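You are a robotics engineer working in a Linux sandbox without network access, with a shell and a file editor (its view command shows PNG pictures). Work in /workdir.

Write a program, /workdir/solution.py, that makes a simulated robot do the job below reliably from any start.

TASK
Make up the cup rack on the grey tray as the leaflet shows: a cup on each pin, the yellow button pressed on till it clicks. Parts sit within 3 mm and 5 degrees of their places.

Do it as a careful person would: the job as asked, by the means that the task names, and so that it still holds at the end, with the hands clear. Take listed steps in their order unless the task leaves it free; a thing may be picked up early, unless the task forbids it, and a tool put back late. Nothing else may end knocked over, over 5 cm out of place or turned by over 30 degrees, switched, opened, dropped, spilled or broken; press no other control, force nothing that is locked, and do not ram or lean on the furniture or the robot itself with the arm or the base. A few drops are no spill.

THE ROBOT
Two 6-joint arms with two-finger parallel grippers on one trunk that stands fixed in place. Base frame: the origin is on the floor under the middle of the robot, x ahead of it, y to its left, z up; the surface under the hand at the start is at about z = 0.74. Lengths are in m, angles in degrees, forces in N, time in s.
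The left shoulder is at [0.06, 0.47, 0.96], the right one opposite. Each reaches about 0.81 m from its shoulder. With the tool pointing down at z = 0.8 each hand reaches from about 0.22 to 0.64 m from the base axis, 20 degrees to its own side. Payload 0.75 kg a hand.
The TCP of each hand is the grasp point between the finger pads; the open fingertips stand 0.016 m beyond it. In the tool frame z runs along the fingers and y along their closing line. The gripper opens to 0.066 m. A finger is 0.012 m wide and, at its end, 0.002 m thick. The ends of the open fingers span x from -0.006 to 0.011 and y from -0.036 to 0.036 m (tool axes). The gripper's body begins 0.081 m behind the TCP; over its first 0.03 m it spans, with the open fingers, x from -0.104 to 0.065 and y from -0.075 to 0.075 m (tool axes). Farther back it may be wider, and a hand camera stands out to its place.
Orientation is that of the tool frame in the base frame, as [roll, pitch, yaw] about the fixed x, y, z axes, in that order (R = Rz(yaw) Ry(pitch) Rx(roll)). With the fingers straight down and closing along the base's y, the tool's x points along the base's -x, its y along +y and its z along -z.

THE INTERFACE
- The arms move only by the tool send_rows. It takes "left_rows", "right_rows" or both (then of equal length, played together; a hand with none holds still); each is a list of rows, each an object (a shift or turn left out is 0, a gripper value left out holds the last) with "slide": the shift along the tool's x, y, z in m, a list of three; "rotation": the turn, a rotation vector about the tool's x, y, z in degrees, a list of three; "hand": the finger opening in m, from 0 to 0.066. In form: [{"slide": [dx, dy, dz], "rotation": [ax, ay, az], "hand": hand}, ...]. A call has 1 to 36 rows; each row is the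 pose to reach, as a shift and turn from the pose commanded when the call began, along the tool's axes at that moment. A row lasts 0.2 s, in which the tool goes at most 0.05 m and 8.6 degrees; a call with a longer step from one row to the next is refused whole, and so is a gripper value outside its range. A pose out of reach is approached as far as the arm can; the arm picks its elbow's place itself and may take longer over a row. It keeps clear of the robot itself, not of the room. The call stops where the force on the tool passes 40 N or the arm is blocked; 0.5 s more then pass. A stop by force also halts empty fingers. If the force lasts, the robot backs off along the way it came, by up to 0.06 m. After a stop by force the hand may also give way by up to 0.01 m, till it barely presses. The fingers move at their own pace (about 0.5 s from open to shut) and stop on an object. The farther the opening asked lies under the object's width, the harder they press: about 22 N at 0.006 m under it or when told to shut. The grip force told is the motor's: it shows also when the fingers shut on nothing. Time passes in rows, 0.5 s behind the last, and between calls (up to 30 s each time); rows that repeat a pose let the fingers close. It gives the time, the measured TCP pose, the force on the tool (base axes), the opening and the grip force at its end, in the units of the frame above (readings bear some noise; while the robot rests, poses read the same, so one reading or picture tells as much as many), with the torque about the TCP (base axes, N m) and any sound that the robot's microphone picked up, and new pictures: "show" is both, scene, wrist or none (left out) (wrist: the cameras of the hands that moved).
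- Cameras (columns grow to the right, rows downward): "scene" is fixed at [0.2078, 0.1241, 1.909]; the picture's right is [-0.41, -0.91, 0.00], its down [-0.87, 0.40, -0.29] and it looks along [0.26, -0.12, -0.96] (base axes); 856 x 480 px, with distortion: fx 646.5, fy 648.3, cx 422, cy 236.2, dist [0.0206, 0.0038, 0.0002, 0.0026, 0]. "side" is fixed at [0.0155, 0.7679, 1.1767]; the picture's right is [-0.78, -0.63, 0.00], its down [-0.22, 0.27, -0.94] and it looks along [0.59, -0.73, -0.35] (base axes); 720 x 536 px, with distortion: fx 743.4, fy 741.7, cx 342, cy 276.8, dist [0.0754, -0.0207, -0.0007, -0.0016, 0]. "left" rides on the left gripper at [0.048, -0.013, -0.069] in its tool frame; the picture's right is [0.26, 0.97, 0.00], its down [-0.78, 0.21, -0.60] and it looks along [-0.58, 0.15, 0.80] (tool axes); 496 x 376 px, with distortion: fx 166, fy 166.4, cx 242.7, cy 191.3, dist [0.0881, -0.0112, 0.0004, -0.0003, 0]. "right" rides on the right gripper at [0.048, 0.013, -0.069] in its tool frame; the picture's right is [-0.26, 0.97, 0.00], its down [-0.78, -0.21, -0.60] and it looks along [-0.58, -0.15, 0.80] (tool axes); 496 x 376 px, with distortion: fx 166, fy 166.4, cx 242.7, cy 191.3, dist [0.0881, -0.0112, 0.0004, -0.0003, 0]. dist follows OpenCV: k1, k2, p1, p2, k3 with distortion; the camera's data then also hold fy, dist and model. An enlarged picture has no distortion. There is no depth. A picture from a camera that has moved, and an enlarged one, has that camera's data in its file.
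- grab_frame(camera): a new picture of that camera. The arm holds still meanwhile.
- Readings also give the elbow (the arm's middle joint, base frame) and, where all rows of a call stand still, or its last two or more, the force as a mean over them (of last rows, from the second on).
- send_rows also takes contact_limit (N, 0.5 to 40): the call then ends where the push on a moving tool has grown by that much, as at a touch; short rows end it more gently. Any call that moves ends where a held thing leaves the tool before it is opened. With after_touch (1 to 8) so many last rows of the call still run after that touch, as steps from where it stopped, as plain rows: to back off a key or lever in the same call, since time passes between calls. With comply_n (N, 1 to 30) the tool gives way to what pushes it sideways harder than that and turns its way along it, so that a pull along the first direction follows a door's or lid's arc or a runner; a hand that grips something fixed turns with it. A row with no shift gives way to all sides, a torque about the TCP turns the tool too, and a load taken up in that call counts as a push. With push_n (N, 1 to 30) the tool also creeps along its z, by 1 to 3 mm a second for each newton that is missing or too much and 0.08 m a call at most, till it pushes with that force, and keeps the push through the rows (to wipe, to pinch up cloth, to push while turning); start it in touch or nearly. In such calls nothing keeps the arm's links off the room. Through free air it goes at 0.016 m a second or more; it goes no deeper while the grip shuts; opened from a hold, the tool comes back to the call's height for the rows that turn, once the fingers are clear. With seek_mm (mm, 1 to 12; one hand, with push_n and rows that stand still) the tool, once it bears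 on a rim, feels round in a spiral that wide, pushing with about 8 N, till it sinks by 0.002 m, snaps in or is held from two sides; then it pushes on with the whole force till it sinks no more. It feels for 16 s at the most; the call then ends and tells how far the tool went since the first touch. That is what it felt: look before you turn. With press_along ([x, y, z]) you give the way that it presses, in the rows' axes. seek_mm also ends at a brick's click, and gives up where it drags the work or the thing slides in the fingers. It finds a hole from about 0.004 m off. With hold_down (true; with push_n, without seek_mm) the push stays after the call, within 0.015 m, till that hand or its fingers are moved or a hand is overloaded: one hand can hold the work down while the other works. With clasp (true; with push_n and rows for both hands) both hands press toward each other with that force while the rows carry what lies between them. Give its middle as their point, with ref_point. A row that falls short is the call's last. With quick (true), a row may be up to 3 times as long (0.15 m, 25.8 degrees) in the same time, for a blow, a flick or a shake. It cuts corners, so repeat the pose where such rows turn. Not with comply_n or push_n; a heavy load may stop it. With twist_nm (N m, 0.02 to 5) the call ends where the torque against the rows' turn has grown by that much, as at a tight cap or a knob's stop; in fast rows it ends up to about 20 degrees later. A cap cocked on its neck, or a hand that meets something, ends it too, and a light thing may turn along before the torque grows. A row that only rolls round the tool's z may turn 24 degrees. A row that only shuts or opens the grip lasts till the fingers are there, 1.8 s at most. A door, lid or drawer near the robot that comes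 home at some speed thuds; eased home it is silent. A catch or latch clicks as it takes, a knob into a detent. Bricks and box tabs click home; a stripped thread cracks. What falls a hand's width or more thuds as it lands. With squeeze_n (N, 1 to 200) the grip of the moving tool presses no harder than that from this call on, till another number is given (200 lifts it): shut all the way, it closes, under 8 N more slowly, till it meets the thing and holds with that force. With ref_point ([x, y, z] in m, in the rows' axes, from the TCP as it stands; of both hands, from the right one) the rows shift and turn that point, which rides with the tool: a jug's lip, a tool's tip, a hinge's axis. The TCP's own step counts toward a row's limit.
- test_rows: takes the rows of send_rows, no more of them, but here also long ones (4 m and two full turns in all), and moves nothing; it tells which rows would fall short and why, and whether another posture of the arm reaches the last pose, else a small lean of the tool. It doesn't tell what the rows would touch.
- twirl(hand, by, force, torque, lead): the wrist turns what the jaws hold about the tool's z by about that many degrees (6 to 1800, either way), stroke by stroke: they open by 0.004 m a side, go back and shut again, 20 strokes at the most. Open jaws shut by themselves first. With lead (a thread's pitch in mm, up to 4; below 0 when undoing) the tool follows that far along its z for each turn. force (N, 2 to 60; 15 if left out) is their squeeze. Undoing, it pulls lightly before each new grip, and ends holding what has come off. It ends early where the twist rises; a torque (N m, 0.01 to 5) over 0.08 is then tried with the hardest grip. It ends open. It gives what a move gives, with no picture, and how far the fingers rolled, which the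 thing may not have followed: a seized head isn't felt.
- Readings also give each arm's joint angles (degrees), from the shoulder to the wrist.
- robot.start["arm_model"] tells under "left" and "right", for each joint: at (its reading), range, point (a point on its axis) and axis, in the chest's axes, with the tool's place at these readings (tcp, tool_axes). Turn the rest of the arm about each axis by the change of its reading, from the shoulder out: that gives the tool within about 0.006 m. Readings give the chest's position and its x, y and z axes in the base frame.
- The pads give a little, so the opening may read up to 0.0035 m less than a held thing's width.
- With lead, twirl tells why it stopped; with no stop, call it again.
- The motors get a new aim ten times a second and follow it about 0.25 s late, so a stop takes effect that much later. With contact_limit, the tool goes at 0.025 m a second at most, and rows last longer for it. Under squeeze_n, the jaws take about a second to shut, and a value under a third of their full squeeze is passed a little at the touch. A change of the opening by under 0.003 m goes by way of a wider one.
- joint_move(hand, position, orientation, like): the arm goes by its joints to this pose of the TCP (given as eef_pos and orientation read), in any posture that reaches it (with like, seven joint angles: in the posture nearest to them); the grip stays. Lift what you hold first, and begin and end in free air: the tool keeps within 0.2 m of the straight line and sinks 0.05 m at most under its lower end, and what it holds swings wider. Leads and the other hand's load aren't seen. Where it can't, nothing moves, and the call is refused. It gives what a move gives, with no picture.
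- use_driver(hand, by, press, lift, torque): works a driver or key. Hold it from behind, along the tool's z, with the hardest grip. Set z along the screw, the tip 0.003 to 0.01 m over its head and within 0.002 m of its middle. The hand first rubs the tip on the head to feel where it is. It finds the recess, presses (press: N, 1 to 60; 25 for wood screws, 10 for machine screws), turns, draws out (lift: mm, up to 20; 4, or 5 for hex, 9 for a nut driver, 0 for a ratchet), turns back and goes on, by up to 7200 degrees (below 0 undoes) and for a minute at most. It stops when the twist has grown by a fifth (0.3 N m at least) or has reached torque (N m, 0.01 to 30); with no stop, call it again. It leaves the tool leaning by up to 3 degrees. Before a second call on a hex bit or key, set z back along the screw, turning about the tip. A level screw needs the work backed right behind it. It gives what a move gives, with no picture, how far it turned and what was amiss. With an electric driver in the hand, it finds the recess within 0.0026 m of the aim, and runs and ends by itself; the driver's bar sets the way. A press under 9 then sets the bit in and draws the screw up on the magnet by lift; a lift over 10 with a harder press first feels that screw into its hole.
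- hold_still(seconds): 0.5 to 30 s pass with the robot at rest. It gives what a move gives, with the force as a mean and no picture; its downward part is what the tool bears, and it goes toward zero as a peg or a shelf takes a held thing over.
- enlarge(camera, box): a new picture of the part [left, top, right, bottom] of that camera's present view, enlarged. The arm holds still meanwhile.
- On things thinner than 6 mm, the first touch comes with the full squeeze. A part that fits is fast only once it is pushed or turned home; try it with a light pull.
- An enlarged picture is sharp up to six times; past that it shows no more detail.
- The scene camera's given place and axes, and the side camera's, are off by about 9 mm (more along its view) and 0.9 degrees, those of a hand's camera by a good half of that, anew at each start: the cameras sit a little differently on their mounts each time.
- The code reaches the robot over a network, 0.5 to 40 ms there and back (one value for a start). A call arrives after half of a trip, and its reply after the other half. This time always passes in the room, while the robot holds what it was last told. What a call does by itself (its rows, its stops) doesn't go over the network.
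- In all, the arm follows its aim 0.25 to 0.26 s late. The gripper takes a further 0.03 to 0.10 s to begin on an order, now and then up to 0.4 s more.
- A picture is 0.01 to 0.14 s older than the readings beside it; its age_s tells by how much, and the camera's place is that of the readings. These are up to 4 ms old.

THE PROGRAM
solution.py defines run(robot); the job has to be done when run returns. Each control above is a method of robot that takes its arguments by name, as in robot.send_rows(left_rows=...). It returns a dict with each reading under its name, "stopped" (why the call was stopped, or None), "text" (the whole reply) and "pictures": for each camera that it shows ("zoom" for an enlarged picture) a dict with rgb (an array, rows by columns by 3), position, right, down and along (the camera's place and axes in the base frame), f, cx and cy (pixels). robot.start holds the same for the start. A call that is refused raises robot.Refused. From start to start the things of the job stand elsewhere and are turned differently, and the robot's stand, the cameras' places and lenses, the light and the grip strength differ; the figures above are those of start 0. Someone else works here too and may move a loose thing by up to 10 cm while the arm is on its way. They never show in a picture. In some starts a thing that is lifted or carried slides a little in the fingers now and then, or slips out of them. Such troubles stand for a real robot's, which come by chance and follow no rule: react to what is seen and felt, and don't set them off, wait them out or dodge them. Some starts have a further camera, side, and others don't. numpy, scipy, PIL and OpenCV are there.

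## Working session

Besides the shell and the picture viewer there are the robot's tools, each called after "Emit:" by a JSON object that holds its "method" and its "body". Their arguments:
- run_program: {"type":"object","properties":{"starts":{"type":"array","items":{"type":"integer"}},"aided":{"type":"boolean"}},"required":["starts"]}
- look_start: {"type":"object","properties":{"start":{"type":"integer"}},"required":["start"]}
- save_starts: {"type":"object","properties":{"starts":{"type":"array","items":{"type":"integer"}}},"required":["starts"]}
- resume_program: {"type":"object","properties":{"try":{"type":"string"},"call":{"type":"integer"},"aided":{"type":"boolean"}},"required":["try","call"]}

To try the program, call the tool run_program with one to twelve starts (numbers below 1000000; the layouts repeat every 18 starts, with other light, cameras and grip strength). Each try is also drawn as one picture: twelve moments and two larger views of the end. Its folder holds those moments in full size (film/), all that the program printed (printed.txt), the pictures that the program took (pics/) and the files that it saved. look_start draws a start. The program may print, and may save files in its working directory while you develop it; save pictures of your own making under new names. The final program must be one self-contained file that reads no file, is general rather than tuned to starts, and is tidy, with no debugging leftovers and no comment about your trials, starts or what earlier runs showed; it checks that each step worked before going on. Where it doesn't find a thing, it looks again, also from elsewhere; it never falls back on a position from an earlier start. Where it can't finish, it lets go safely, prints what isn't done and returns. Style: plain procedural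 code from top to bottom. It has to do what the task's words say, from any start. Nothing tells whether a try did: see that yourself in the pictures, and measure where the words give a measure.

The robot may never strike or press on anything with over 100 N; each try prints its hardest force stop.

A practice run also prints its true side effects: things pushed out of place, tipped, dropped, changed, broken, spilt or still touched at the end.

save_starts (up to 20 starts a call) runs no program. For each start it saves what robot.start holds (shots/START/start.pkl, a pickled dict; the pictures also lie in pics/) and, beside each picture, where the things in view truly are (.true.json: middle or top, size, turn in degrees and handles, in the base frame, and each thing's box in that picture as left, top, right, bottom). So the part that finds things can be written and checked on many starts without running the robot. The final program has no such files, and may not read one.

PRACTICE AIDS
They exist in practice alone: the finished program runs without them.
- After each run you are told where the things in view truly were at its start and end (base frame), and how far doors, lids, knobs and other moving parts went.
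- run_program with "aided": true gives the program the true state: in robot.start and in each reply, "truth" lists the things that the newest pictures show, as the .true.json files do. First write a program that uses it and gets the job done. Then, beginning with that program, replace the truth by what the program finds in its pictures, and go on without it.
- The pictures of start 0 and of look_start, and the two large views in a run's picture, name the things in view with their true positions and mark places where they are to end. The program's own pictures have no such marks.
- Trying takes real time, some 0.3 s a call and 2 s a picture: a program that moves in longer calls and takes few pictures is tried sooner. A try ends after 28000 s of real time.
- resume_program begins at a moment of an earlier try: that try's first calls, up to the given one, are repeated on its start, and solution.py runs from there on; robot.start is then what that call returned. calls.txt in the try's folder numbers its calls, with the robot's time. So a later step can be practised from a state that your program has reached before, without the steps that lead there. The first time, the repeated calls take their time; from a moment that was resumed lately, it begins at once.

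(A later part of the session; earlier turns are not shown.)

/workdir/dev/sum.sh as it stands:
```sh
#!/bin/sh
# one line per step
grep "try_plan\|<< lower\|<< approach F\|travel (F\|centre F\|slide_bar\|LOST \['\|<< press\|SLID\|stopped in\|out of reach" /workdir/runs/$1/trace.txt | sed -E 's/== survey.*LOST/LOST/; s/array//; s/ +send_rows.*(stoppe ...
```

Emit:
{"method": "run_program", "body": {"starts": [310,313,314,316,318,319,321,322,323,324,329,330]}}

```text
start 310: the program ran to its end; ended at 823 s after 642 calls; force stops 0; side effects: none; picture: runs/059_start310/film.png
truly, at the start (base frame, m): rack bar middle [0.305, 0.052, 0.749], turned 103.0 degrees; mandrel pin middle [0.51, -0.319, 0.824], turned -74.0 degrees; trimmed cup middle [0.685, 0.372, 0.784], turned -50.0 degrees; mandrel pin middle [0.567, -0.303, 0.824], turned -74.0 degrees; trimmed cup middle [0.438, 0.199, 0.784], turned 63.0 degrees; mandrel pin middle [0.625, -0.286, 0.824], turned -74.0 degrees; trimmed cup middle [0.588, 0.365, 0.784], turned 115.0 degrees; mandrel pin middle [0.555, -0.369, 0.824], turned -74.0 degrees; trimmed cup middle [0.405, 0.351, 0.784], turned 168.0 degrees; mandrel pin middle [0.613, -0.352, 0.824], turned -74.0 degrees; trimmed cup middle [0.545, 0.263, 0.784], turned -152.0 degrees; lot button middle [0.331, -0.301, 0.748], turned 87.0 degrees; grey set-up tray middle [0.488, -0.04, 0.761], turned -90.0 degrees; core plate middle [0.443, -0.63, 0.749], turned -90.0 degrees; mould base middle [0.488, -0.88, 0.805], turned -90.0 degrees; leaflet middle [0.706, -0.012, 0.873], turned -93.0 degrees
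truly, at the end (base frame, m): rack bar middle [0.488, -0.041, 0.769], turned 90.0 degrees; mandrel pin middle [0.487, -0.181, 0.832], turned -57.0 degrees; trimmed cup middle [0.488, -0.11, 0.863], turned -65.0 degrees; mandrel pin middle [0.488, -0.041, 0.832], turned -23.0 degrees; trimmed cup middle [0.487, -0.042, 0.863], turned 113.0 degrees; mandrel pin middle [0.488, 0.029, 0.832], turned -25.0 degrees; trimmed cup middle [0.487, -0.182, 0.863], turned 43.0 degrees; mandrel pin middle [0.487, -0.111, 0.832], turned -73.0 degrees; trimmed cup middle [0.488, 0.03, 0.863], turned 167.0 degrees; mandrel pin middle [0.488, 0.1, 0.832], turned -53.0 degrees; trimmed cup middle [0.488, 0.1, 0.863], turned -170.0 degrees; lot button middle [0.442, 0.065, 0.766], turned 168.0 degrees; brown mailer right front ear middle [0.376, 0.875, 0.741], turned to -0.0 degrees (shut 90.0, open 0.0)
truly, parts that move: brown mailer right front ear turns from 90 (shut) to 0 (open) degrees: -0 at the start, -0 to -0 on the way, -0 at the end; brown mailer right inner wall turns from 90 (shut) to 0 (open) degrees: 0 at the start, 0 to 0 on the way, 0 at the end; brown mailer front wall turns from 90 (shut) to 0 (open) degrees: 0 at the start, 0 to 0 on the way, 0 at the end; brown mailer right wall top turns from 90 (shut) to 0 (open) degrees: 0 at the start, 0 to 0 on the way, 0 at the end

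start 313: the program ran to its end; ended at 849 s after 623 calls; force stops 0; side effects: none; picture: runs/059_start313/film.png
truly, at the start (base frame, m): rack bar middle [0.618, -0.09, 0.749], turned -99.0 degrees; mandrel pin middle [0.562, -0.358, 0.824], turned -115.0 degrees; trimmed cup middle [0.34, 0.117, 0.784], turned -83.0 degrees; mandrel pin middle [0.617, -0.383, 0.824], turned -115.0 degrees; trimmed cup middle [0.727, 0.196, 0.784], turned 28.0 degrees; mandrel pin middle [0.671, -0.408, 0.824], turned -115.0 degrees; trimmed cup middle [0.483, 0.377, 0.784], turned 66.0 degrees; mandrel pin middle [0.565, -0.425, 0.824], turned -115.0 degrees; trimmed cup middle [0.482, 0.273, 0.784], turned 19.0 degrees; mandrel pin middle [0.619, -0.45, 0.824], turned -115.0 degrees; trimmed cup middle [0.601, 0.198, 0.784], turned -78.0 degrees; lot button middle [0.345, -0.227, 0.748], turned 71.0 degrees; pin block middle [0.604, -0.41, 0.755], turned -115.0 degrees; grey set-up tray middle [0.488, -0.09, 0.761], turned -90.0 degrees; core plate middle [0.443, -0.68, 0.749], turned -90.0 degrees; stripper plate middle [0.538, -0.68, 0.745], turned -90.0 degrees
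truly, at the end (base frame, m): rack bar middle [0.487, -0.091, 0.769], turned -90.0 degrees; mandrel pin middle [0.487, -0.16, 0.832], turned -113.0 degrees; trimmed cup middle [0.487, -0.23, 0.863], turned -122.0 degrees; mandrel pin middle [0.487, 0.05, 0.832], turned -75.0 degrees; trimmed cup middle [0.486, -0.091, 0.863], turned -5.0 degrees; mandrel pin middle [0.487, -0.021, 0.832], turned -61.0 degrees; trimmed cup middle [0.487, 0.049, 0.863], turned 36.0 degrees; mandrel pin middle [0.487, -0.23, 0.832], turned -95.0 degrees; trimmed cup middle [0.487, -0.021, 0.863], turned -72.0 degrees; mandrel pin middle [0.487, -0.091, 0.832], turned -108.0 degrees; trimmed cup middle [0.487, -0.161, 0.863], turned -94.0 degrees; lot button middle [0.442, 0.015, 0.766], turned 130.0 degrees; brown mailer right front ear middle [0.376, 0.825, 0.741], turned to -0.0 degrees (shut 90.0, open 0.0); brown mailer front wall middle [0.375, 0.94, 0.741], turned to 0.0 degrees (shut 90.0, open 0.0)
truly, parts that move: brown mailer right front ear turns from 90 (shut) to 0 (open) degrees: -0 at the start, -0 to -0 on the way, -0 at the end; brown mailer front wall turns from 90 (shut) to 0 (open) degrees: 0 at the start, 0 to 0 on the way, 0 at the end; brown mailer right inner wall turns from 90 (shut) to 0 (open) degrees: 0 at the start, 0 to 0 on the way, 0 at the end; brown mailer right wall top turns from 90 (shut) to 0 (open) degrees: 0 at the start, 0 to 0 on the way, 0 at the end

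start 314: the program ran to its end; ended at 888 s after 628 calls; force stops 0; side effects: none; picture: runs/059_start314/film.png
truly, at the start (base frame, m): rack bar middle [0.641, 0.253, 0.749], turned 90.0 degrees; mandrel pin middle [0.395, -0.239, 0.824], turned -95.0 degrees; trimmed cup middle [0.495, 0.379, 0.784], turned -179.0 degrees; mandrel pin middle [0.455, -0.244, 0.824], turned -95.0 degrees; trimmed cup middle [0.426, 0.369, 0.784], turned -106.0 degrees; mandrel pin middle [0.515, -0.249, 0.824], turned -95.0 degrees; trimmed cup middle [0.318, -0.026, 0.784], turned 116.0 degrees; mandrel pin middle [0.42, -0.301, 0.824], turned -95.0 degrees; trimmed cup middle [0.631, 0.02, 0.784], turned -136.0 degrees; mandrel pin middle [0.48, -0.306, 0.824], turned -95.0 degrees; trimmed cup middle [0.339, 0.29, 0.784], turned -125.0 degrees; lot button middle [0.674, -0.172, 0.748], turned 61.0 degrees; grey set-up tray middle [0.488, 0.01, 0.761], turned -90.0 degrees; pin block middle [0.453, -0.274, 0.755], turned -95.0 degrees
truly, at the end (base frame, m): rack bar middle [0.487, 0.01, 0.769], turned 90.0 degrees; mandrel pin middle [0.487, -0.13, 0.832], turned -89.0 degrees; trimmed cup middle [0.486, -0.06, 0.863], turned 54.0 degrees; mandrel pin middle [0.487, 0.08, 0.832], turned -49.0 degrees; trimmed cup middle [0.488, 0.08, 0.863], turned -163.0 degrees; mandrel pin middle [0.487, 0.01, 0.832], turned -58.0 degrees; trimmed cup middle [0.486, -0.131, 0.863], turned 96.0 degrees; mandrel pin middle [0.487, 0.15, 0.832], turned -66.0 degrees; trimmed cup middle [0.488, 0.15, 0.863], turned -82.0 degrees; mandrel pin middle [0.487, -0.06, 0.832], turned -52.0 degrees; trimmed cup middle [0.488, 0.01, 0.863], turned 161.0 degrees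; lot button middle [0.442, 0.115, 0.766], turned 74.0 degrees
truly, parts that move: brown mailer right front ear turns from 90 (shut) to 0 (open) degrees: -0 at the start, -0 to -0 on the way, -0 at the end; brown mailer right inner wall turns from 90 (shut) to 0 (open) degrees: 0 at the start, 0 to 0 on the way, 0 at the end; brown mailer right back ear turns from 90 (shut) to 0 (open) degrees: 0 at the start, 0 to 0 on the way, 0 at the end

start 316: the program ran to its end; ended at 1789 s after 795 calls; force stops 0; side effects: none; picture: runs/059_start316/film.png
truly, at the start (base frame, m): rack bar middle [0.633, -0.147, 0.749], turned -98.0 degrees; mandrel pin middle [0.407, -0.338, 0.824], turned -102.0 degrees; trimmed cup middle [0.645, 0.128, 0.784], turned -64.0 degrees; mandrel pin middle [0.465, -0.35, 0.824], turned -102.0 degrees; trimmed cup middle [0.504, 0.202, 0.784], turned -124.0 degrees; mandrel pin middle [0.524, -0.362, 0.824], turned -102.0 degrees; trimmed cup middle [0.285, 0.089, 0.784], turned 161.0 degrees; mandrel pin middle [0.424, -0.403, 0.824], turned -102.0 degrees; trimmed cup middle [0.542, 0.348, 0.784], turned -120.0 degrees; mandrel pin middle [0.483, -0.415, 0.824], turned -102.0 degrees; trimmed cup middle [0.722, 0.25, 0.784], turned 77.0 degrees; lot button middle [0.391, -0.218, 0.748], turned -85.0 degrees; pin block middle [0.459, -0.38, 0.755], turned -102.0 degrees; grey set-up tray middle [0.488, -0.09, 0.761], turned -90.0 degrees; core plate middle [0.443, -0.68, 0.749], turned -90.0 degrees; stripper plate middle [0.538, -0.68, 0.745], turned -90.0 degrees
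truly, at the end (base frame, m): rack bar middle [0.487, -0.086, 0.769], turned -91.0 degrees; mandrel pin middle [0.358, -0.195, 0.76], turned -140.0 degrees; trimmed cup middle [0.645, 0.128, 0.784], turned -64.0 degrees; mandrel pin middle [0.487, -0.087, 0.832], turned 101.0 degrees; trimmed cup middle [0.635, -0.114, 0.765], turned -51.0 degrees; mandrel pin middle [0.488, -0.016, 0.832], turned -98.0 degrees; trimmed cup middle [0.337, -0.172, 0.765], turned 15.0 degrees; mandrel pin middle [0.613, -0.135, 0.76], turned 133.0 degrees; trimmed cup middle [0.542, 0.348, 0.784], turned -120.0 degrees; mandrel pin middle [0.553, 0.029, 0.772], turned 45.0 degrees; trimmed cup middle [0.486, -0.086, 0.863], turned -147.0 degrees; lot button middle [0.442, 0.019, 0.766], turned -50.0 degrees; brown mailer right front ear middle [0.376, 0.825, 0.741], turned to -0.0 degrees (shut 90.0, open 0.0); brown mailer front wall middle [0.375, 0.94, 0.741], turned to 0.0 degrees (shut 90.0, open 0.0); core plate middle [0.443, -0.68, 0.749], turned -90.0 degrees
truly, parts that move: brown mailer right front ear turns from 90 (shut) to 0 (open) degrees: -0 at the start, -0 to -0 on the way, -0 at the end; brown mailer front wall turns from 90 (shut) to 0 (open) degrees: 0 at the start, 0 to 0 on the way, 0 at the end; brown mailer right wall top turns from 90 (shut) to 0 (open) degrees: 0 at the start, 0 to 0 on the way, 0 at the end; brown mailer right inner wall turns from 90 (shut) to 0 (open) degrees: 0 at the start, 0 to 0 on the way, 0 at the end
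Not done: 3 x pin not in place.
Not done: 5 x cup not in place.

start 318: the program ran to its end; ended at 866 s after 600 calls; force stops 0; side effects: none; picture: runs/059_start318/film.png
truly, at the start (base frame, m): rack bar middle [0.657, 0.232, 0.749], turned 86.0 degrees; mandrel pin middle [0.433, -0.223, 0.824], turned -97.0 degrees; trimmed cup middle [0.308, 0.3, 0.784], turned -116.0 degrees; mandrel pin middle [0.492, -0.23, 0.824], turned -97.0 degrees; trimmed cup middle [0.283, 0.083, 0.784], turned -147.0 degrees; mandrel pin middle [0.552, -0.237, 0.824], turned -97.0 degrees; trimmed cup middle [0.457, 0.271, 0.784], turned 179.0 degrees; mandrel pin middle [0.456, -0.286, 0.824], turned -97.0 degrees; trimmed cup middle [0.322, 0.413, 0.784], turned -29.0 degrees; mandrel pin middle [0.515, -0.293, 0.824], turned -97.0 degrees; trimmed cup middle [0.379, 0.119, 0.784], turned 78.0 degrees; lot button middle [0.464, -0.38, 0.748], turned -75.0 degrees; pin block middle [0.489, -0.26, 0.755], turned -97.0 degrees; grey set-up tray middle [0.488, 0.01, 0.761], turned -90.0 degrees
truly, at the end (base frame, m): rack bar middle [0.487, 0.011, 0.769], turned 90.0 degrees; mandrel pin middle [0.487, -0.129, 0.832], turned -89.0 degrees; trimmed cup middle [0.486, -0.058, 0.863], turned 132.0 degrees; mandrel pin middle [0.487, 0.081, 0.832], turned -47.0 degrees; trimmed cup middle [0.487, -0.129, 0.863], turned -175.0 degrees; mandrel pin middle [0.487, 0.011, 0.832], turned -57.0 degrees; trimmed cup middle [0.488, 0.081, 0.863], turned 132.0 degrees; mandrel pin middle [0.487, 0.151, 0.832], turned -66.0 degrees; trimmed cup middle [0.487, 0.011, 0.863], turned -148.0 degrees; mandrel pin middle [0.487, -0.059, 0.832], turned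 -54.0 degrees; trimmed cup middle [0.486, 0.152, 0.863], turned 96.0 degrees; lot button middle [0.442, 0.115, 0.766], turned 13.0 degrees
truly, parts that move: brown mailer right front ear turns from 90 (shut) to 0 (open) degrees: -0 at the start, -0 to -0 on the way, -0 at the end

start 319: the program ran to its end; ended at 2453 s after 1246 calls; force stops 0; side effects: none; picture: runs/059_start319/film.png
truly, at the start (base frame, m): rack bar middle [0.645, -0.12, 0.749], turned -86.0 degrees; mandrel pin middle [0.48, -0.373, 0.824], turned -79.0 degrees; trimmed cup middle [0.471, 0.214, 0.784], turned -114.0 degrees; mandrel pin middle [0.539, -0.361, 0.824], turned -79.0 degrees; trimmed cup middle [0.378, 0.204, 0.784], turned 110.0 degrees; mandrel pin middle [0.598, -0.35, 0.824], turned -79.0 degrees; trimmed cup middle [0.347, 0.312, 0.784], turned -120.0 degrees; mandrel pin middle [0.521, -0.426, 0.824], turned -79.0 degrees; trimmed cup middle [0.562, 0.139, 0.784], turned 15.0 degrees; mandrel pin middle [0.58, -0.414, 0.824], turned -79.0 degrees; trimmed cup middle [0.624, 0.216, 0.784], turned -101.0 degrees; lot button middle [0.388, -0.313, 0.748], turned 42.0 degrees; pin block middle [0.545, -0.391, 0.755], turned -79.0 degrees; grey set-up tray middle [0.488, -0.09, 0.761], turned -90.0 degrees; core plate middle [0.443, -0.68, 0.749], turned -90.0 degrees; stripper plate middle [0.538, -0.68, 0.745], turned -90.0 degrees
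truly, at the end (base frame, m): rack bar middle [0.496, -0.075, 0.769], turned -89.0 degrees; mandrel pin middle [0.342, -0.283, 0.754], turned -2.0 degrees; trimmed cup middle [0.471, 0.214, 0.784], turned -114.0 degrees; mandrel pin middle [0.498, -0.145, 0.832], turned -45.0 degrees; trimmed cup middle [0.378, 0.204, 0.784], turned 110.0 degrees; mandrel pin middle [0.496, -0.075, 0.832], turned 20.0 degrees; trimmed cup middle [0.347, 0.312, 0.784], turned -120.0 degrees; mandrel pin middle [0.499, -0.215, 0.832], turned -107.0 degrees; trimmed cup middle [0.31, 0.116, 0.784], turned -127.0 degrees; mandrel pin middle [0.585, 0.066, 0.767], turned -112.0 degrees; trimmed cup middle [0.362, -0.193, 0.784], turned -60.0 degrees; lot button middle [0.447, 0.028, 0.766], turned 105.0 degrees; brown mailer right front ear middle [0.376, 0.825, 0.741], turned to -0.0 degrees (shut 90.0, open 0.0); core plate middle [0.443, -0.68, 0.749], turned -90.0 degrees; brown mailer front wall middle [0.375, 0.94, 0.741], turned to 0.0 degrees (shut 90.0, open 0.0)
truly, parts that move: brown mailer right front ear turns from 90 (shut) to 0 (open) degrees: -0 at the start, -0 to -0 on the way, -0 at the end; brown mailer front wall turns from 90 (shut) to 0 (open) degrees: 0 at the start, 0 to 0 on the way, 0 at the end; brown mailer right inner wall turns from 90 (shut) to 0 (open) degrees: 0 at the start, 0 to 0 on the way, 0 at the end; brown mailer right wall top turns from 90 (shut) to 0 (open) degrees: 0 at the start, 0 to 0 on the way, 0 at the end; brown mailer right outer wall turns from 90 (shut) to 0 (open) degrees: -0 at the start, -0 to -0 on the way, -0 at the end
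Not done: 2 x pin not in place.
Not done: 5 x cup not in place.

start 321: the program ran to its end; ended at 803 s after 585 calls; force stops 0; side effects: none; picture: runs/059_start321/film.png
truly, at the start (base frame, m): rack bar middle [0.631, -0.083, 0.749], turned -92.0 degrees; mandrel pin middle [0.43, -0.366, 0.824], turned -120.0 degrees; trimmed cup middle [0.499, 0.386, 0.784], turned -46.0 degrees; mandrel pin middle [0.482, -0.396, 0.824], turned -120.0 degrees; trimmed cup middle [0.522, 0.22, 0.784], turned -130.0 degrees; mandrel pin middle [0.534, -0.426, 0.824], turned -120.0 degrees; trimmed cup middle [0.398, 0.271, 0.784], turned -52.0 degrees; mandrel pin middle [0.426, -0.433, 0.824], turned -120.0 degrees; trimmed cup middle [0.337, -0.007, 0.784], turned 97.0 degrees; mandrel pin middle [0.478, -0.463, 0.824], turned -120.0 degrees; trimmed cup middle [0.643, 0.143, 0.784], turned -123.0 degrees; lot button middle [0.309, -0.208, 0.748], turned -170.0 degrees; grey set-up tray middle [0.488, -0.09, 0.761], turned -90.0 degrees; pin block middle [0.467, -0.422, 0.755], turned -120.0 degrees
truly, at the end (base frame, m): rack bar middle [0.489, -0.089, 0.769], turned -90.0 degrees; mandrel pin middle [0.488, -0.159, 0.832], turned -129.0 degrees; trimmed cup middle [0.488, -0.089, 0.863], turned -4.0 degrees; mandrel pin middle [0.488, -0.019, 0.832], turned -58.0 degrees; trimmed cup middle [0.488, -0.159, 0.863], turned -144.0 degrees; mandrel pin middle [0.489, 0.052, 0.832], turned -125.0 degrees; trimmed cup middle [0.488, -0.019, 0.863], turned -19.0 degrees; mandrel pin middle [0.488, -0.229, 0.832], turned -95.0 degrees; trimmed cup middle [0.488, -0.23, 0.863], turned 65.0 degrees; mandrel pin middle [0.488, -0.089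, 0.832], turned -59.0 degrees; trimmed cup middle [0.488, 0.053, 0.863], turned -136.0 degrees; lot button middle [0.442, 0.015, 0.766], turned 167.0 degrees; brown mailer right front ear middle [0.376, 0.825, 0.741], turned to -0.0 degrees (shut 90.0, open 0.0); brown mailer front wall middle [0.375, 0.94, 0.741], turned to 0.0 degrees (shut 90.0, open 0.0); core plate middle [0.443, -0.68, 0.749], turned -90.0 degrees
truly, parts that move: brown mailer right front ear turns from 90 (shut) to 0 (open) degrees: -0 at the start, -0 to -0 on the way, -0 at the end; brown mailer front wall turns from 90 (shut) to 0 (open) degrees: 0 at the start, 0 to 0 on the way, 0 at the end; brown mailer right inner wall turns from 90 (shut) to 0 (open) degrees: 0 at the start, 0 to 0 on the way, 0 at the end; brown mailer right wall top turns from 90 (shut) to 0 (open) degrees: 0 at the start, 0 to 0 on the way, 0 at the end

start 322: the program ran to its end; ended at 781 s after 578 calls; force stops 0; side effects: none; picture: runs/059_start322/film.png
truly, at the start (base frame, m): rack bar middle [0.614, -0.084, 0.749], turned -88.0 degrees; mandrel pin middle [0.534, -0.401, 0.824], turned -109.0 degrees; trimmed cup middle [0.284, -0.108, 0.784], turned -140.0 degrees; mandrel pin middle [0.591, -0.421, 0.824], turned -109.0 degrees; trimmed cup middle [0.354, 0.232, 0.784], turned -32.0 degrees; mandrel pin middle [0.647, -0.441, 0.824], turned -109.0 degrees; trimmed cup middle [0.582, 0.267, 0.784], turned 75.0 degrees; mandrel pin middle [0.543, -0.468, 0.824], turned -109.0 degrees; trimmed cup middle [0.497, 0.121, 0.784], turned 116.0 degrees; mandrel pin middle [0.599, -0.488, 0.824], turned -109.0 degrees; trimmed cup middle [0.373, 0.001, 0.784], turned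 131.0 degrees; lot button middle [0.361, -0.268, 0.748], turned -135.0 degrees; core plate middle [0.443, -0.73, 0.749], turned -90.0 degrees; grey set-up tray middle [0.488, -0.14, 0.761], turned -90.0 degrees; stripper plate middle [0.538, -0.73, 0.745], turned -90.0 degrees; mould base middle [0.488, -0.98, 0.805], turned -90.0 degrees
truly, at the end (base frame, m): rack bar middle [0.488, -0.14, 0.769], turned -90.0 degrees; mandrel pin middle [0.488, -0.279, 0.832], turned -91.0 degrees; trimmed cup middle [0.489, -0.21, 0.863], turned -130.0 degrees; mandrel pin middle [0.488, -0.139, 0.832], turned -48.0 degrees; trimmed cup middle [0.487, 0.001, 0.863], turned -121.0 degrees; mandrel pin middle [0.487, 0.0, 0.832], turned -40.0 degrees; trimmed cup middle [0.489, -0.14, 0.863], turned 67.0 degrees; mandrel pin middle [0.488, -0.21, 0.832], turned -99.0 degrees; trimmed cup middle [0.488, -0.069, 0.863], turned 73.0 degrees; mandrel pin middle [0.488, -0.07, 0.832], turned -38.0 degrees; trimmed cup middle [0.488, -0.279, 0.863], turned 99.0 degrees; lot button middle [0.442, -0.035, 0.766], turned -149.0 degrees; brown mailer right front ear middle [0.376, 0.775, 0.741], turned to -0.0 degrees (shut 90.0, open 0.0); core plate middle [0.443, -0.73, 0.749], turned -90.0 degrees
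truly, parts that move: brown mailer right front ear turns from 90 (shut) to 0 (open) degrees: -0 at the start, -0 to -0 on the way, -0 at the end; brown mailer front wall turns from 90 (shut) to 0 (open) degrees: 0 at the start, 0 to 0 on the way, 0 at the end; brown mailer right inner wall turns from 90 (shut) to 0 (open) degrees: 0 at the start, 0 to 0 on the way, 0 at the end; brown mailer right wall top turns from 90 (shut) to 0 (open) degrees: 0 at the start, 0 to 0 on the way, 0 at the end

start 323: the program ran to its end; ended at 945 s after 699 calls; force stops 0; side effects: none; picture: runs/059_start323/film.png
truly, at the start (base frame, m): rack bar middle [0.695, 0.19, 0.749], turned -85.0 degrees; mandrel pin middle [0.469, -0.093, 0.824], turned -87.0 degrees; trimmed cup middle [0.639, 0.517, 0.784], turned 20.0 degrees; mandrel pin middle [0.529, -0.09, 0.824], turned -87.0 degrees; trimmed cup middle [0.521, 0.525, 0.784], turned 48.0 degrees; mandrel pin middle [0.589, -0.088, 0.824], turned -87.0 degrees; trimmed cup middle [0.373, 0.131, 0.784], turned 52.0 degrees; mandrel pin middle [0.502, -0.152, 0.824], turned -87.0 degrees; trimmed cup middle [0.278, 0.284, 0.784], turned -21.0 degrees; mandrel pin middle [0.562, -0.149, 0.824], turned -87.0 degrees; trimmed cup middle [0.641, 0.427, 0.784], turned -13.0 degrees; lot button middle [0.523, -0.278, 0.748], turned 7.0 degrees; mould base middle [0.538, -0.68, 0.805], turned -90.0 degrees; grey set-up tray middle [0.538, 0.16, 0.761], turned -90.0 degrees; riser block middle [0.498, -0.855, 0.762], turned -90.0 degrees; core plate middle [0.493, -0.43, 0.749], turned -90.0 degrees
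truly, at the end (base frame, m): rack bar middle [0.537, 0.159, 0.769], turned -90.0 degrees; mandrel pin middle [0.537, 0.299, 0.832], turned -71.0 degrees; trimmed cup middle [0.537, 0.159, 0.863], turned -36.0 degrees; mandrel pin middle [0.537, 0.229, 0.832], turned -3.0 degrees; trimmed cup middle [0.536, 0.02, 0.863], turned 1.0 degrees; mandrel pin middle [0.537, 0.019, 0.832], turned -79.0 degrees; trimmed cup middle [0.538, 0.299, 0.863], turned 80.0 degrees; mandrel pin middle [0.537, 0.159, 0.832], turned -22.0 degrees; trimmed cup middle [0.537, 0.09, 0.863], turned -9.0 degrees; mandrel pin middle [0.537, 0.09, 0.832], turned -52.0 degrees; trimmed cup middle [0.536, 0.23, 0.863], turned -91.0 degrees; lot button middle [0.492, 0.265, 0.766], turned 110.0 degrees
truly, parts that move: brown mailer right inner wall turns from 90 (shut) to 0 (open) degrees: 0 at the start, 0 to 0 on the way, 0 at the end

start 324: the program ran to its end; ended at 983 s after 690 calls; force stops 0; side effects: none; picture: runs/059_start324/film.png
truly, at the start (base frame, m): rack bar middle [0.618, 0.09, 0.749], turned -88.0 degrees; mandrel pin middle [0.433, -0.244, 0.824], turned -79.0 degrees; trimmed cup middle [0.619, 0.333, 0.784], turned -4.0 degrees; mandrel pin middle [0.492, -0.233, 0.824], turned -79.0 degrees; trimmed cup middle [0.392, 0.236, 0.784], turned -3.0 degrees; mandrel pin middle [0.551, -0.222, 0.824], turned -79.0 degrees; trimmed cup middle [0.505, 0.319, 0.784], turned 114.0 degrees; mandrel pin middle [0.473, -0.297, 0.824], turned -79.0 degrees; trimmed cup middle [0.401, 0.347, 0.784], turned 14.0 degrees; mandrel pin middle [0.532, -0.286, 0.824], turned -79.0 degrees; trimmed cup middle [0.569, 0.407, 0.784], turned 164.0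 degrees; lot button middle [0.629, -0.202, 0.748], turned -2.0 degrees; grey set-up tray middle [0.488, 0.01, 0.761], turned -90.0 degrees; mould base middle [0.488, -0.83, 0.805], turned -90.0 degrees; core plate middle [0.443, -0.58, 0.749], turned -90.0 degrees; stripper plate middle [0.538, -0.58, 0.745], turned -90.0 degrees
truly, at the end (base frame, m): rack bar middle [0.487, 0.011, 0.769], turned -90.0 degrees; mandrel pin middle [0.487, -0.129, 0.832], turned -70.0 degrees; trimmed cup middle [0.486, 0.152, 0.863], turned -27.0 degrees; mandrel pin middle [0.487, -0.059, 0.832], turned -39.0 degrees; trimmed cup middle [0.487, -0.058, 0.863], turned -116.0 degrees; mandrel pin middle [0.488, 0.011, 0.832], turned -38.0 degrees; trimmed cup middle [0.487, 0.081, 0.863], turned 67.0 degrees; mandrel pin middle [0.487, 0.151, 0.832], turned -45.0 degrees; trimmed cup middle [0.486, 0.011, 0.863], turned -71.0 degrees; mandrel pin middle [0.487, 0.081, 0.832], turned -29.0 degrees; trimmed cup middle [0.487, -0.129, 0.863], turned 91.0 degrees; lot button middle [0.442, 0.115, 0.766], turned 107.0 degrees; brown mailer right front ear middle [0.376, 0.925, 0.741], turned to -0.0 degrees (shut 90.0, open 0.0)
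truly, parts that move: brown mailer right front ear turns from 90 (shut) to 0 (open) degrees: -0 at the start, -0 to -0 on the way, -0 at the end

start 329: the program ran to its end; ended at 942 s after 670 calls; force stops 0; side effects: none; picture: runs/059_start329/film.png
truly, at the start (base frame, m): rack bar middle [0.625, 0.072, 0.749], turned -92.0 degrees; mandrel pin middle [0.507, -0.229, 0.824], turned -121.0 degrees; trimmed cup middle [0.664, 0.358, 0.784], turned -37.0 degrees; mandrel pin middle [0.558, -0.261, 0.824], turned -121.0 degrees; trimmed cup middle [0.58, 0.426, 0.784], turned -80.0 degrees; mandrel pin middle [0.609, -0.292, 0.824], turned -121.0 degrees; trimmed cup middle [0.451, 0.327, 0.784], turned -86.0 degrees; mandrel pin middle [0.501, -0.296, 0.824], turned -121.0 degrees; trimmed cup middle [0.527, 0.329, 0.784], turned -174.0 degrees; mandrel pin middle [0.552, -0.328, 0.824], turned -121.0 degrees; trimmed cup middle [0.307, 0.366, 0.784], turned 175.0 degrees; lot button middle [0.383, -0.172, 0.748], turned -121.0 degrees; grey set-up tray middle [0.488, 0.01, 0.761], turned -90.0 degrees; pin block middle [0.542, -0.286, 0.755], turned -121.0 degrees
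truly, at the end (base frame, m): rack bar middle [0.487, 0.011, 0.769], turned -90.0 degrees; mandrel pin middle [0.487, 0.081, 0.832], turned -72.0 degrees; trimmed cup middle [0.486, -0.129, 0.863], turned -105.0 degrees; mandrel pin middle [0.487, -0.059, 0.832], turned -139.0 degrees; trimmed cup middle [0.487, 0.151, 0.863], turned -113.0 degrees; mandrel pin middle [0.488, 0.011, 0.832], turned -76.0 degrees; trimmed cup middle [0.488, -0.059, 0.863], turned -49.0 degrees; mandrel pin middle [0.487, 0.151, 0.832], turned -90.0 degrees; trimmed cup middle [0.486, 0.081, 0.863], turned 120.0 degrees; mandrel pin middle [0.487, -0.129, 0.832], turned -100.0 degrees; trimmed cup middle [0.488, 0.011, 0.863], turned -139.0 degrees; lot button middle [0.442, 0.115, 0.766], turned -37.0 degrees; brown mailer right front ear middle [0.376, 0.925, 0.741], turned to -0.0 degrees (shut 90.0, open 0.0)
truly, parts that move: brown mailer right front ear turns from 90 (shut) to 0 (open) degrees: -0 at the start, -0 to -0 on the way, -0 at the end; brown mailer right inner wall turns from 90 (shut) to 0 (open) degrees: 0 at the start, 0 to 0 on the way, 0 at the end; brown mailer right wall top turns from 90 (shut) to 0 (open) degrees: 0 at the start, 0 to 0 on the way, 0 at the end

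start 330: the program ran to its end; ended at 859 s after 588 calls; force stops 1, the hardest at 40 N; side effects: none; picture: runs/059_start330/film.png
truly, at the start (base frame, m): rack bar middle [0.668, -0.135, 0.749], turned -96.0 degrees; mandrel pin middle [0.533, -0.407, 0.824], turned -62.0 degrees; trimmed cup middle [0.365, -0.056, 0.784], turned 116.0 degrees; mandrel pin middle [0.586, -0.379, 0.824], turned -62.0 degrees; trimmed cup middle [0.46, 0.304, 0.784], turned -116.0 degrees; mandrel pin middle [0.639, -0.351, 0.824], turned -62.0 degrees; trimmed cup middle [0.474, 0.202, 0.784], turned -106.0 degrees; mandrel pin middle [0.587, -0.446, 0.824], turned -62.0 degrees; trimmed cup middle [0.561, 0.235, 0.784], turned -85.0 degrees; mandrel pin middle [0.64, -0.418, 0.824], turned -62.0 degrees; trimmed cup middle [0.343, 0.07, 0.784], turned 67.0 degrees; lot button middle [0.439, -0.327, 0.748], turned 140.0 degrees; pin block middle [0.6, -0.405, 0.755], turned -62.0 degrees; grey set-up tray middle [0.538, -0.09, 0.761], turned -90.0 degrees; core plate middle [0.493, -0.68, 0.749], turned -90.0 degrees; stripper plate middle [0.588, -0.68, 0.745], turned -90.0 degrees
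truly, at the end (base frame, m): rack bar middle [0.539, -0.091, 0.769], turned -90.0 degrees; mandrel pin middle [0.538, -0.231, 0.832], turned -45.0 degrees; trimmed cup middle [0.538, -0.161, 0.863], turned 140.0 degrees; mandrel pin middle [0.538, 0.049, 0.832], turned -4.0 degrees; trimmed cup middle [0.539, -0.021, 0.863], turned 133.0 degrees; mandrel pin middle [0.539, -0.021, 0.832], turned -61.0 degrees; trimmed cup middle [0.538, 0.048, 0.863], turned -139.0 degrees; mandrel pin middle [0.538, -0.16, 0.832], turned -62.0 degrees; trimmed cup middle [0.539, -0.09, 0.863], turned -67.0 degrees; mandrel pin middle [0.538, -0.09, 0.832], turned -8.0 degrees; trimmed cup middle [0.538, -0.232, 0.863], turned 33.0 degrees; lot button middle [0.492, 0.015, 0.766], turned -171.0 degrees
truly, parts that move: brown mailer right front ear turns from 90 (shut) to 0 (open) degrees: -0 at the start, -0 to -0 on the way, -0 at the end
```

```bash
cd /workdir; for r in 316 319; do sh dev/sum.sh 059_start$r 220 | sed -E 's/lower \(True, \(\[[^]]*\]\)\)/L/g; s/lower \(False, \(\[[^]]*\]\)\)/miss/g' | head -20; done
```

```text
[6 c17 slide_bar 3.1 right bar h10 | slide_bar (True, ([-4.1, 16.1, 0. , 0. , -0. , 1.5])) | 
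[10 c36 2.4 right bar h10 l20 seat tray [ 0. 0. 20.] | L | (True, 'bar') | 
[21 c69 2.4 right button h10 l20 seat tray [-46.2 105. 18. ] | L | press (True, ['snap']) | (True, 'button') | 
[32 c112 0.4 right pin 3 h88 l20 seat bar [ 0. -140. 1.] | L | (True, 'pin 3') | 
[47 c152 0.7 right pin 5 h88 l12 seat bar [ 0. -70. 1.] | L | (True, 'pin 5') | 
[62 c194 0.8 right pin 2 h88 l20 seat bar [0. 0. 1.] | L | (True, 'pin 2') | 
[77 c239 0.9 right pin 4 h88 l27 seat bar [ 0. 140. 1.] | L | (True, 'pin 4') | 
[90 c278 0.5 right pin 1 h88 l20 seat bar [ 0. 70. 1.] | L | (True, 'pin 1') | 
[103 c320 0.1 right cup 4 h56 l20 seat pin 3 [ 0. 0. 58.] | L | (True, 'cup 4') | 
[116 c357 5.6 left cup 1 h56 l20 seat None [350. 40. 740.] | L | (True, 'cup 1') | 
[127 c390 0.6 right cup 1 h56 l20 seat pin 5 [ 0. 0. 58.] | L | (True, 'cup 1') | 
[140 c425 5.0 left cup 5 h76 l44 seat pin 2 [ 0. 0. 58.] | L | (True, 'cup 5') | LOST ['cup 1', 'pin 3', 'cup 4', 'pin 5', 'cup 5'] | 
[159 c488 0.1 right pin 2 h88 l20 seat bar [ 0. -140. 1.] | approach False | (False, 'pin 2') | LOST ['pin 4', 'pin 5'] | 
[197 c531 6.9 right cup 4 h56 l-41 seat None [350. 160. 740.] | approach False | (False, 'cup 4') | LOST ['pin 4', 'pin 5'] | 
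[217 c574 6.9 right cup 5 h56 l-41 seat None [350. 160. 740.] | approach False | (False, 'cup 5') | LOST ['pin 4', 'pin 5'] | 
[237 c618 6.9 right cup 1 h56 l-41 seat None [350. 160. 740.] | approach False | (False, 'cup 1') | LOST ['pin 4', 'pin 5'] | 
[257 c661 7.9 right cup 4 h56 l-37 seat None [390. 120. 740.] | approach False | (False, 'cup 4') | LOST ['pin 4', 'pin 5'] | 
[277 c705 7.9 right cup 1 h56 l-37 seat None [390. 120. 740.] | approach False | (False, 'cup 1') | LOST ['pin 4', 'pin 5'] | 
[297 c749 8.0 right cup 5 h56 l-44 seat None [310. 200. 740.] | approach False | (False, 'cup 5') | LOST ['pin 4', 'pin 5'] | 

[6 c16 slide_bar 6.9 right bar h10 | slide_bar (True, ([-3.1, 15.9, 0. , 0. , -0. , -3.8])) | 
[10 c35 4.8 right bar h10 l20 seat tray [ 0. 0. 20.] | L | (True, 'bar') | 
[21 c71 2.7 right button h10 l20 seat tray [-46.2 105. 18. ] | L | press (True, ['snap']) | (True, 'button') | 
[32 c106 0.2 right pin 3 h88 l20 seat bar [ 0. -140. 1.] | L | (True, 'pin 3') | 
[47 c150 0.5 right pin 5 h88 l20 seat bar [ 0. -70. 1.] | L | (True, 'pin 5') | 
[64 c196 0.5 right pin 2 h88 l20 seat bar [0. 0. 1.] | L | (True, 'pin 2') | 
[79 c242 0.6 right pin 4 h88 l27 seat bar [ 0. 140. 1.] | L | SLID pin 4 True [-1. -1.8 3.2 -1.2 0.6] | (True, 'pin 4') | 
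[94 c292 0.5 right pin 1 h88 l20 seat bar [ 0. 70. 1.] | SLID pin 1 True [ 0. 0.2 -36.3 0. -0.2] | L | (True, 'pin 1') | 
[110 c336 5.2 left cup 5 h56 l20 seat None [350. 40. 740.] | L | (True, 'cup 5') | 
[121 c370 0.1 right cup 5 h56 l20 seat pin 3 [ 0. 0. 58.] | L | (True, 'cup 5') | 
[134 c419 5.7 left cup 4 h56 l20 seat None [350. 40. 740.] | L | (True, 'cup 4') | 
[145 c453 0.6 right cup 4 h56 l20 seat pin 5 [ 0. 0. 58.] | SLID cup 4 True [ -0.9 -2.2 -15.5 1.1 0.3] | [149 c467 1309s]stopped in row 10 (right hand): the held thing left the t | travel (False, 'right') | (False, 'cup 
[165 c509 10.1 right cup 4 h56 l-55 seat None [310. 120. 740.] | L | (True, 'cup 4') | LOST ['pin 4', 'pin 5'] | 
[214 c578 12.2 right cup 5 h56 l115 seat None [ 350. -244. 762.1] | approach False | (False, 'cup 5') | LOST ['pin 5'] | 
[237 c620 13.9 right cup 5 h56 l109 seat None [ 350. -244. 762.1] | L | (True, 'cup 5') | 
[255 c660 7.0 right cup 5 h56 l51 seat None [ 350. -200. 740.] | L | (True, 'cup 5') | 
[273 c700 0.6 right pin 3 h88 l20 seat bar [ 0. -140. 1.] | approach False | (False, 'pin 3') | 
[276 c708 1.4 right pin 1 h88 l20 seat bar [ 0. -140. 1.] | approach False | (False, 'pin 1') | 
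[279 c715 1.6 right pin 5 h88 l20 seat bar [ 0. -140. 1.] | L | (True, 'pin 5') | 
```

```bash
cd /workdir; awk '/>> try_plan cost=5.0 hand=left name=cup 5/{p=1} p{print} /== survey/{if(p)exit}' runs/059_start316/trace.txt | cut -c1-210 | grep -v "try_pose\|find\|  err \[.*park" | sed -n 12,62p
```

```text
[142 c433 1229s]       err [ 0.9 -0.2  0.4] dq [-0.7  0.9 -2.3  5.8 -1.  -4.8] q [-16.  54.  59. -23.  25.  35.] way [-1  1 -1  1 -1 -1]
[142 c433 1229s] << approach True
[142 c434 1230s]     send_rows l {'n': 2} t637 [715.1 246.6 824.6] F [-3.1, 1.3, 2.1] w39.6 33.2   
[142 c435 1235s]     send_rows l {'n': 12} t640 [713.8 246.2 858.6] F [6.1, -1.0, -6.0] w39.6 33.0   
[142 c435 1235s]       err [-2.5 -0.8 -6. ] dq [-0.3  4.6  0.4 -3.9  1.6  2.8] q [-16.  51.  58. -20.  29.  32.] way [-1 -1 -1  1  1 -1]
[142 c435 1235s] << pick True
[143 c436 1236s]   locate cup 5 0.91 step [-1.   0.8  0.5 -0.3  0.1 -0. ] sd [0.2 0.2 0.2 0.3 0.3 1.5] cup 5:139/0.9
[143 c437 1244s]     send_rows l {'n': 28} t646 [ 478.8  -94.5 1015.2] F [-12.7, 16.3, -5.1] w39.6 33.3   
[143 c437 1244s]       err [-3.2 -1.7  1.3] dq [-1.3  0.3 -3.6 -5.1  4.   1.6] q [-54.  49.  32.   2.  54.   2.] way [ 1  1 -1 -1  1  1]
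[143 c437 1244s] << travel (True, 'left')
[144 c439 1248s]   locate cup 5 0.81 step [ 0.2 -0.  -0.1 -0.1 -0.1  0. ] sd [0.1 0.1 0.2 0.2 0.2 1.5] cup 5:215/0.8
[145 c439 1248s]   locate left 0.78 step [-1.  -1.5  1.8 -0.1 -0.2  0.4] sd [1.  1.2 1.  0.2 0.2 0.3] tray:6/0.8 bar:5/0.6 block:68/0.9 cup 1:111/0.9 pin 2:39/0.5 cup 4:79/0.8
[145 c440 1250s]     send_rows l {'n': 4} t648 [ 482.2  -91.3 1001.6] F [14.0, -19.6, 2.2] w39.6 33.3   
[145 c440 1250s]       err [ 0.1 -1.6 -1. ] dq [-0.3  0.1  3.1 -1.1 -6.2 -1.2] q [-53.  48.  36.   2.  51.   1.] way [ 1 -1  1 -1 -1 -1]
[146 c442 1253s]   locate cup 5 0.82 step [-0.  0. -0.  0.  0.  0.] sd [0.1 0.1 0.2 0.2 0.2 1.5] cup 5:215/0.8
[147 c442 1253s]   locate left 0.84 step [-0.  -0.  -0.  -0.1  0.  -0. ] sd [0.8 1.  0.8 0.2 0.1 0.2] tray:11/0.8 bar:9/0.6 block:75/0.9 cup 1:110/0.9 pin 2:91/0.9 cup 4:75/0.8
[147 c443 1255s]     send_rows l {'n': 2} t649 [481.9 -90.4 993.5] F [13.8, -19.7, 1.7] w39.6 32.5   
[147 c443 1255s]       err [-0.1  0.1 -1.1] dq [-0.2 -2.   6.  -0.2 -4.7  3.7] q [-53.  48.  39.   2.  49.   2.] way [ 1 -1  1 -1 -1  1]
[147 c443 1255s] << centre True
[147 c444 1257s]     send_rows l {'n': 5} t650 [482.3 -91.3 984.7] F [10.3, -15.2, 1.3] w39.6 32.4   
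[147 c444 1257s]       err [ 0.4 -1.1  5.2] dq [ 0.3 -0.5 -7.3 -2.8  4.4  3.7] q [-53.  48.  41.   1.  47.   2.] way [ 1 -1  1 -1 -1 -1]
[147 c445 1260s]     send_rows l {'n': 7} t652 [482.1 -90.9 949.3] F [-3.3, 4.2, 1.0] w39.6 33.0   
[147 c445 1260s]       err [ 0.8 -0.2  3.8] dq [ 0.4 -4.2  2.9 -0.6 -3.1  2.3] q [-53.  48.  47.   2.  40.   2.] way [ 1  1  1  1 -1 -1]
[148 c447 1264s]   locate cup 5 0.81 step [-0.1  0.1 -0.1  0.1  0.1  0.1] sd [0.1 0.1 0.2 0.2 0.2 1.5] cup 5:213/0.8
[149 c447 1265s]   locate left 0.63 step [ 0.5  0.4  1.4  0.1 -0.1 -0.1] sd [0.7 1.  0.7 0.2 0.1 0.2] tray:64/0.8 bar:50/0.3 block:116/0.8 pin 1:46/0.7 cup 1:150/0.7 pin 2:17/0.7 pin 3:38/0.4 cup 4:54/0.6 pin 5
[149 c448 1269s]     send_rows l {'n': 5} t655 [481.9 -90.7 913.6] F [-1.5, 5.2, 0.7] w39.6 32.9   
[149 c448 1269s]       err [1.8 0.3 1.6] dq [ 2.  -0.5 -1.4 -2.9 -0.   1.2] q [-53.  49.  51.   2.  35.   1.] way [-1  1  1  1 -1 -1]
[149 c449 1272s]       trim 1.8 -> 0.2 in 1 z 0.4
[150 c451 1274s]   locate cup 5 0.82 step [ 0.  -0.   0.  -0.   0.   0.1] sd [0.1 0.1 0.1 0.1 0.1 1.5] cup 5:301/0.8
[151 c451 1276s]   locate left 0.75 step [-0.  -0.2 -0.3 -0.1  0.1 -0. ] sd [0.6 0.9 0.6 0.2 0.1 0.2] tray:158/0.9 bar:112/0.6 block:132/0.7 pin 1:135/0.7 cup 1:93/0.8 pin 2:17/0.8 pin 3:49/0.6 cup 4:47/0.8 pin
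[151 c451 1276s] << off_seat cup 5 5.7 [-0.9  0.4  5.6  0.1  0.2]
[151 c451 1276s] << lower (True, array([-0.9,  0.4,  5.6,  0.1,  0.2]))
[151 c452 1280s]     send_rows l {'squeeze_n': 200, 'n': 2} t658 [479.4 -92.  911.9] F [0.9, -0.3, 1.9] w55.6 0.0   
[151 c453 1289s]     send_rows l {'n': 8} t660 [458.9 -65.6 949.1] F [8.7, -12.1, -0.7] w55.6 0.0   
[151 c453 1289s]       err [ 0.8 -0.9  1.1] dq [-0.8  1.8 -5.   5.4  2.4 -7.5] q [-54.  39.  63.   3.  33.  -0.] way [-1 -1  1  1 -1 -1]
[152 c455 1294s]   locate left 0.49 step [-0.  -1.  -1.  -0.3  0.  -0.1] sd [0.5 0.8 0.6 0.1 0.1 0.1] tray:156/0.8 bar:168/0.6 block:148/0.7 pin 1:226/0.1 cup 1:155/0.6 pin 2:20/0.6 pin 3:47/0.7 cup 4:60/0.4 pi
[153 c455 1301s]   locate left 0.59 step [ 0.5 -2.1 -1.7 -0.5 -0.1 -0.1] sd [0.6 0.9 0.7 0.2 0.1 0.2] tray:157/0.8 bar:166/0.7 block:152/0.7 pin 1:227/0.1 cup 1:148/0.6 pin 2:38/0.6 pin 3:45/0.7 cup 4:60/0.5 pi
[153 c455 1301s] << try_plan (True, 'cup 5')
[153 c456 1352s]     send_rows l {'n': 36} t674 [ 282.4  673.3 1117.6] F [4.4, 3.6, 3.6] w55.6 0.1   
[153 c457 1364s]     send_rows l {'n': 14} t677 [ 131.5  766.8 1073.6] F [0.4, -6.4, -4.1] w55.6 0.0   
[153 c457 1364s]       err [ 0.9 -1.9  3. ] dq [-1.4 -6.5  0.8 -1.5  0.3  4.3] q [ 76. -17. 106.   1.  80.   6.] way [ 1  1 -1 -1 -1  1]
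[153 c457 1364s] << travel (True, 'left')
[154 c460 1375s] == survey tray:180/0.66 leaflet:129/0.86 block:109/0.75 cup 2:31/0.92 cup 3:35/0.86 cup 1:91/0.13!! cup 4:95/0.19!! cup 5:92/0.23!! pin 1:162/0.48 pin 2:163/0.33 pin 3:167/0.21!! pin 4:165/0.75
```

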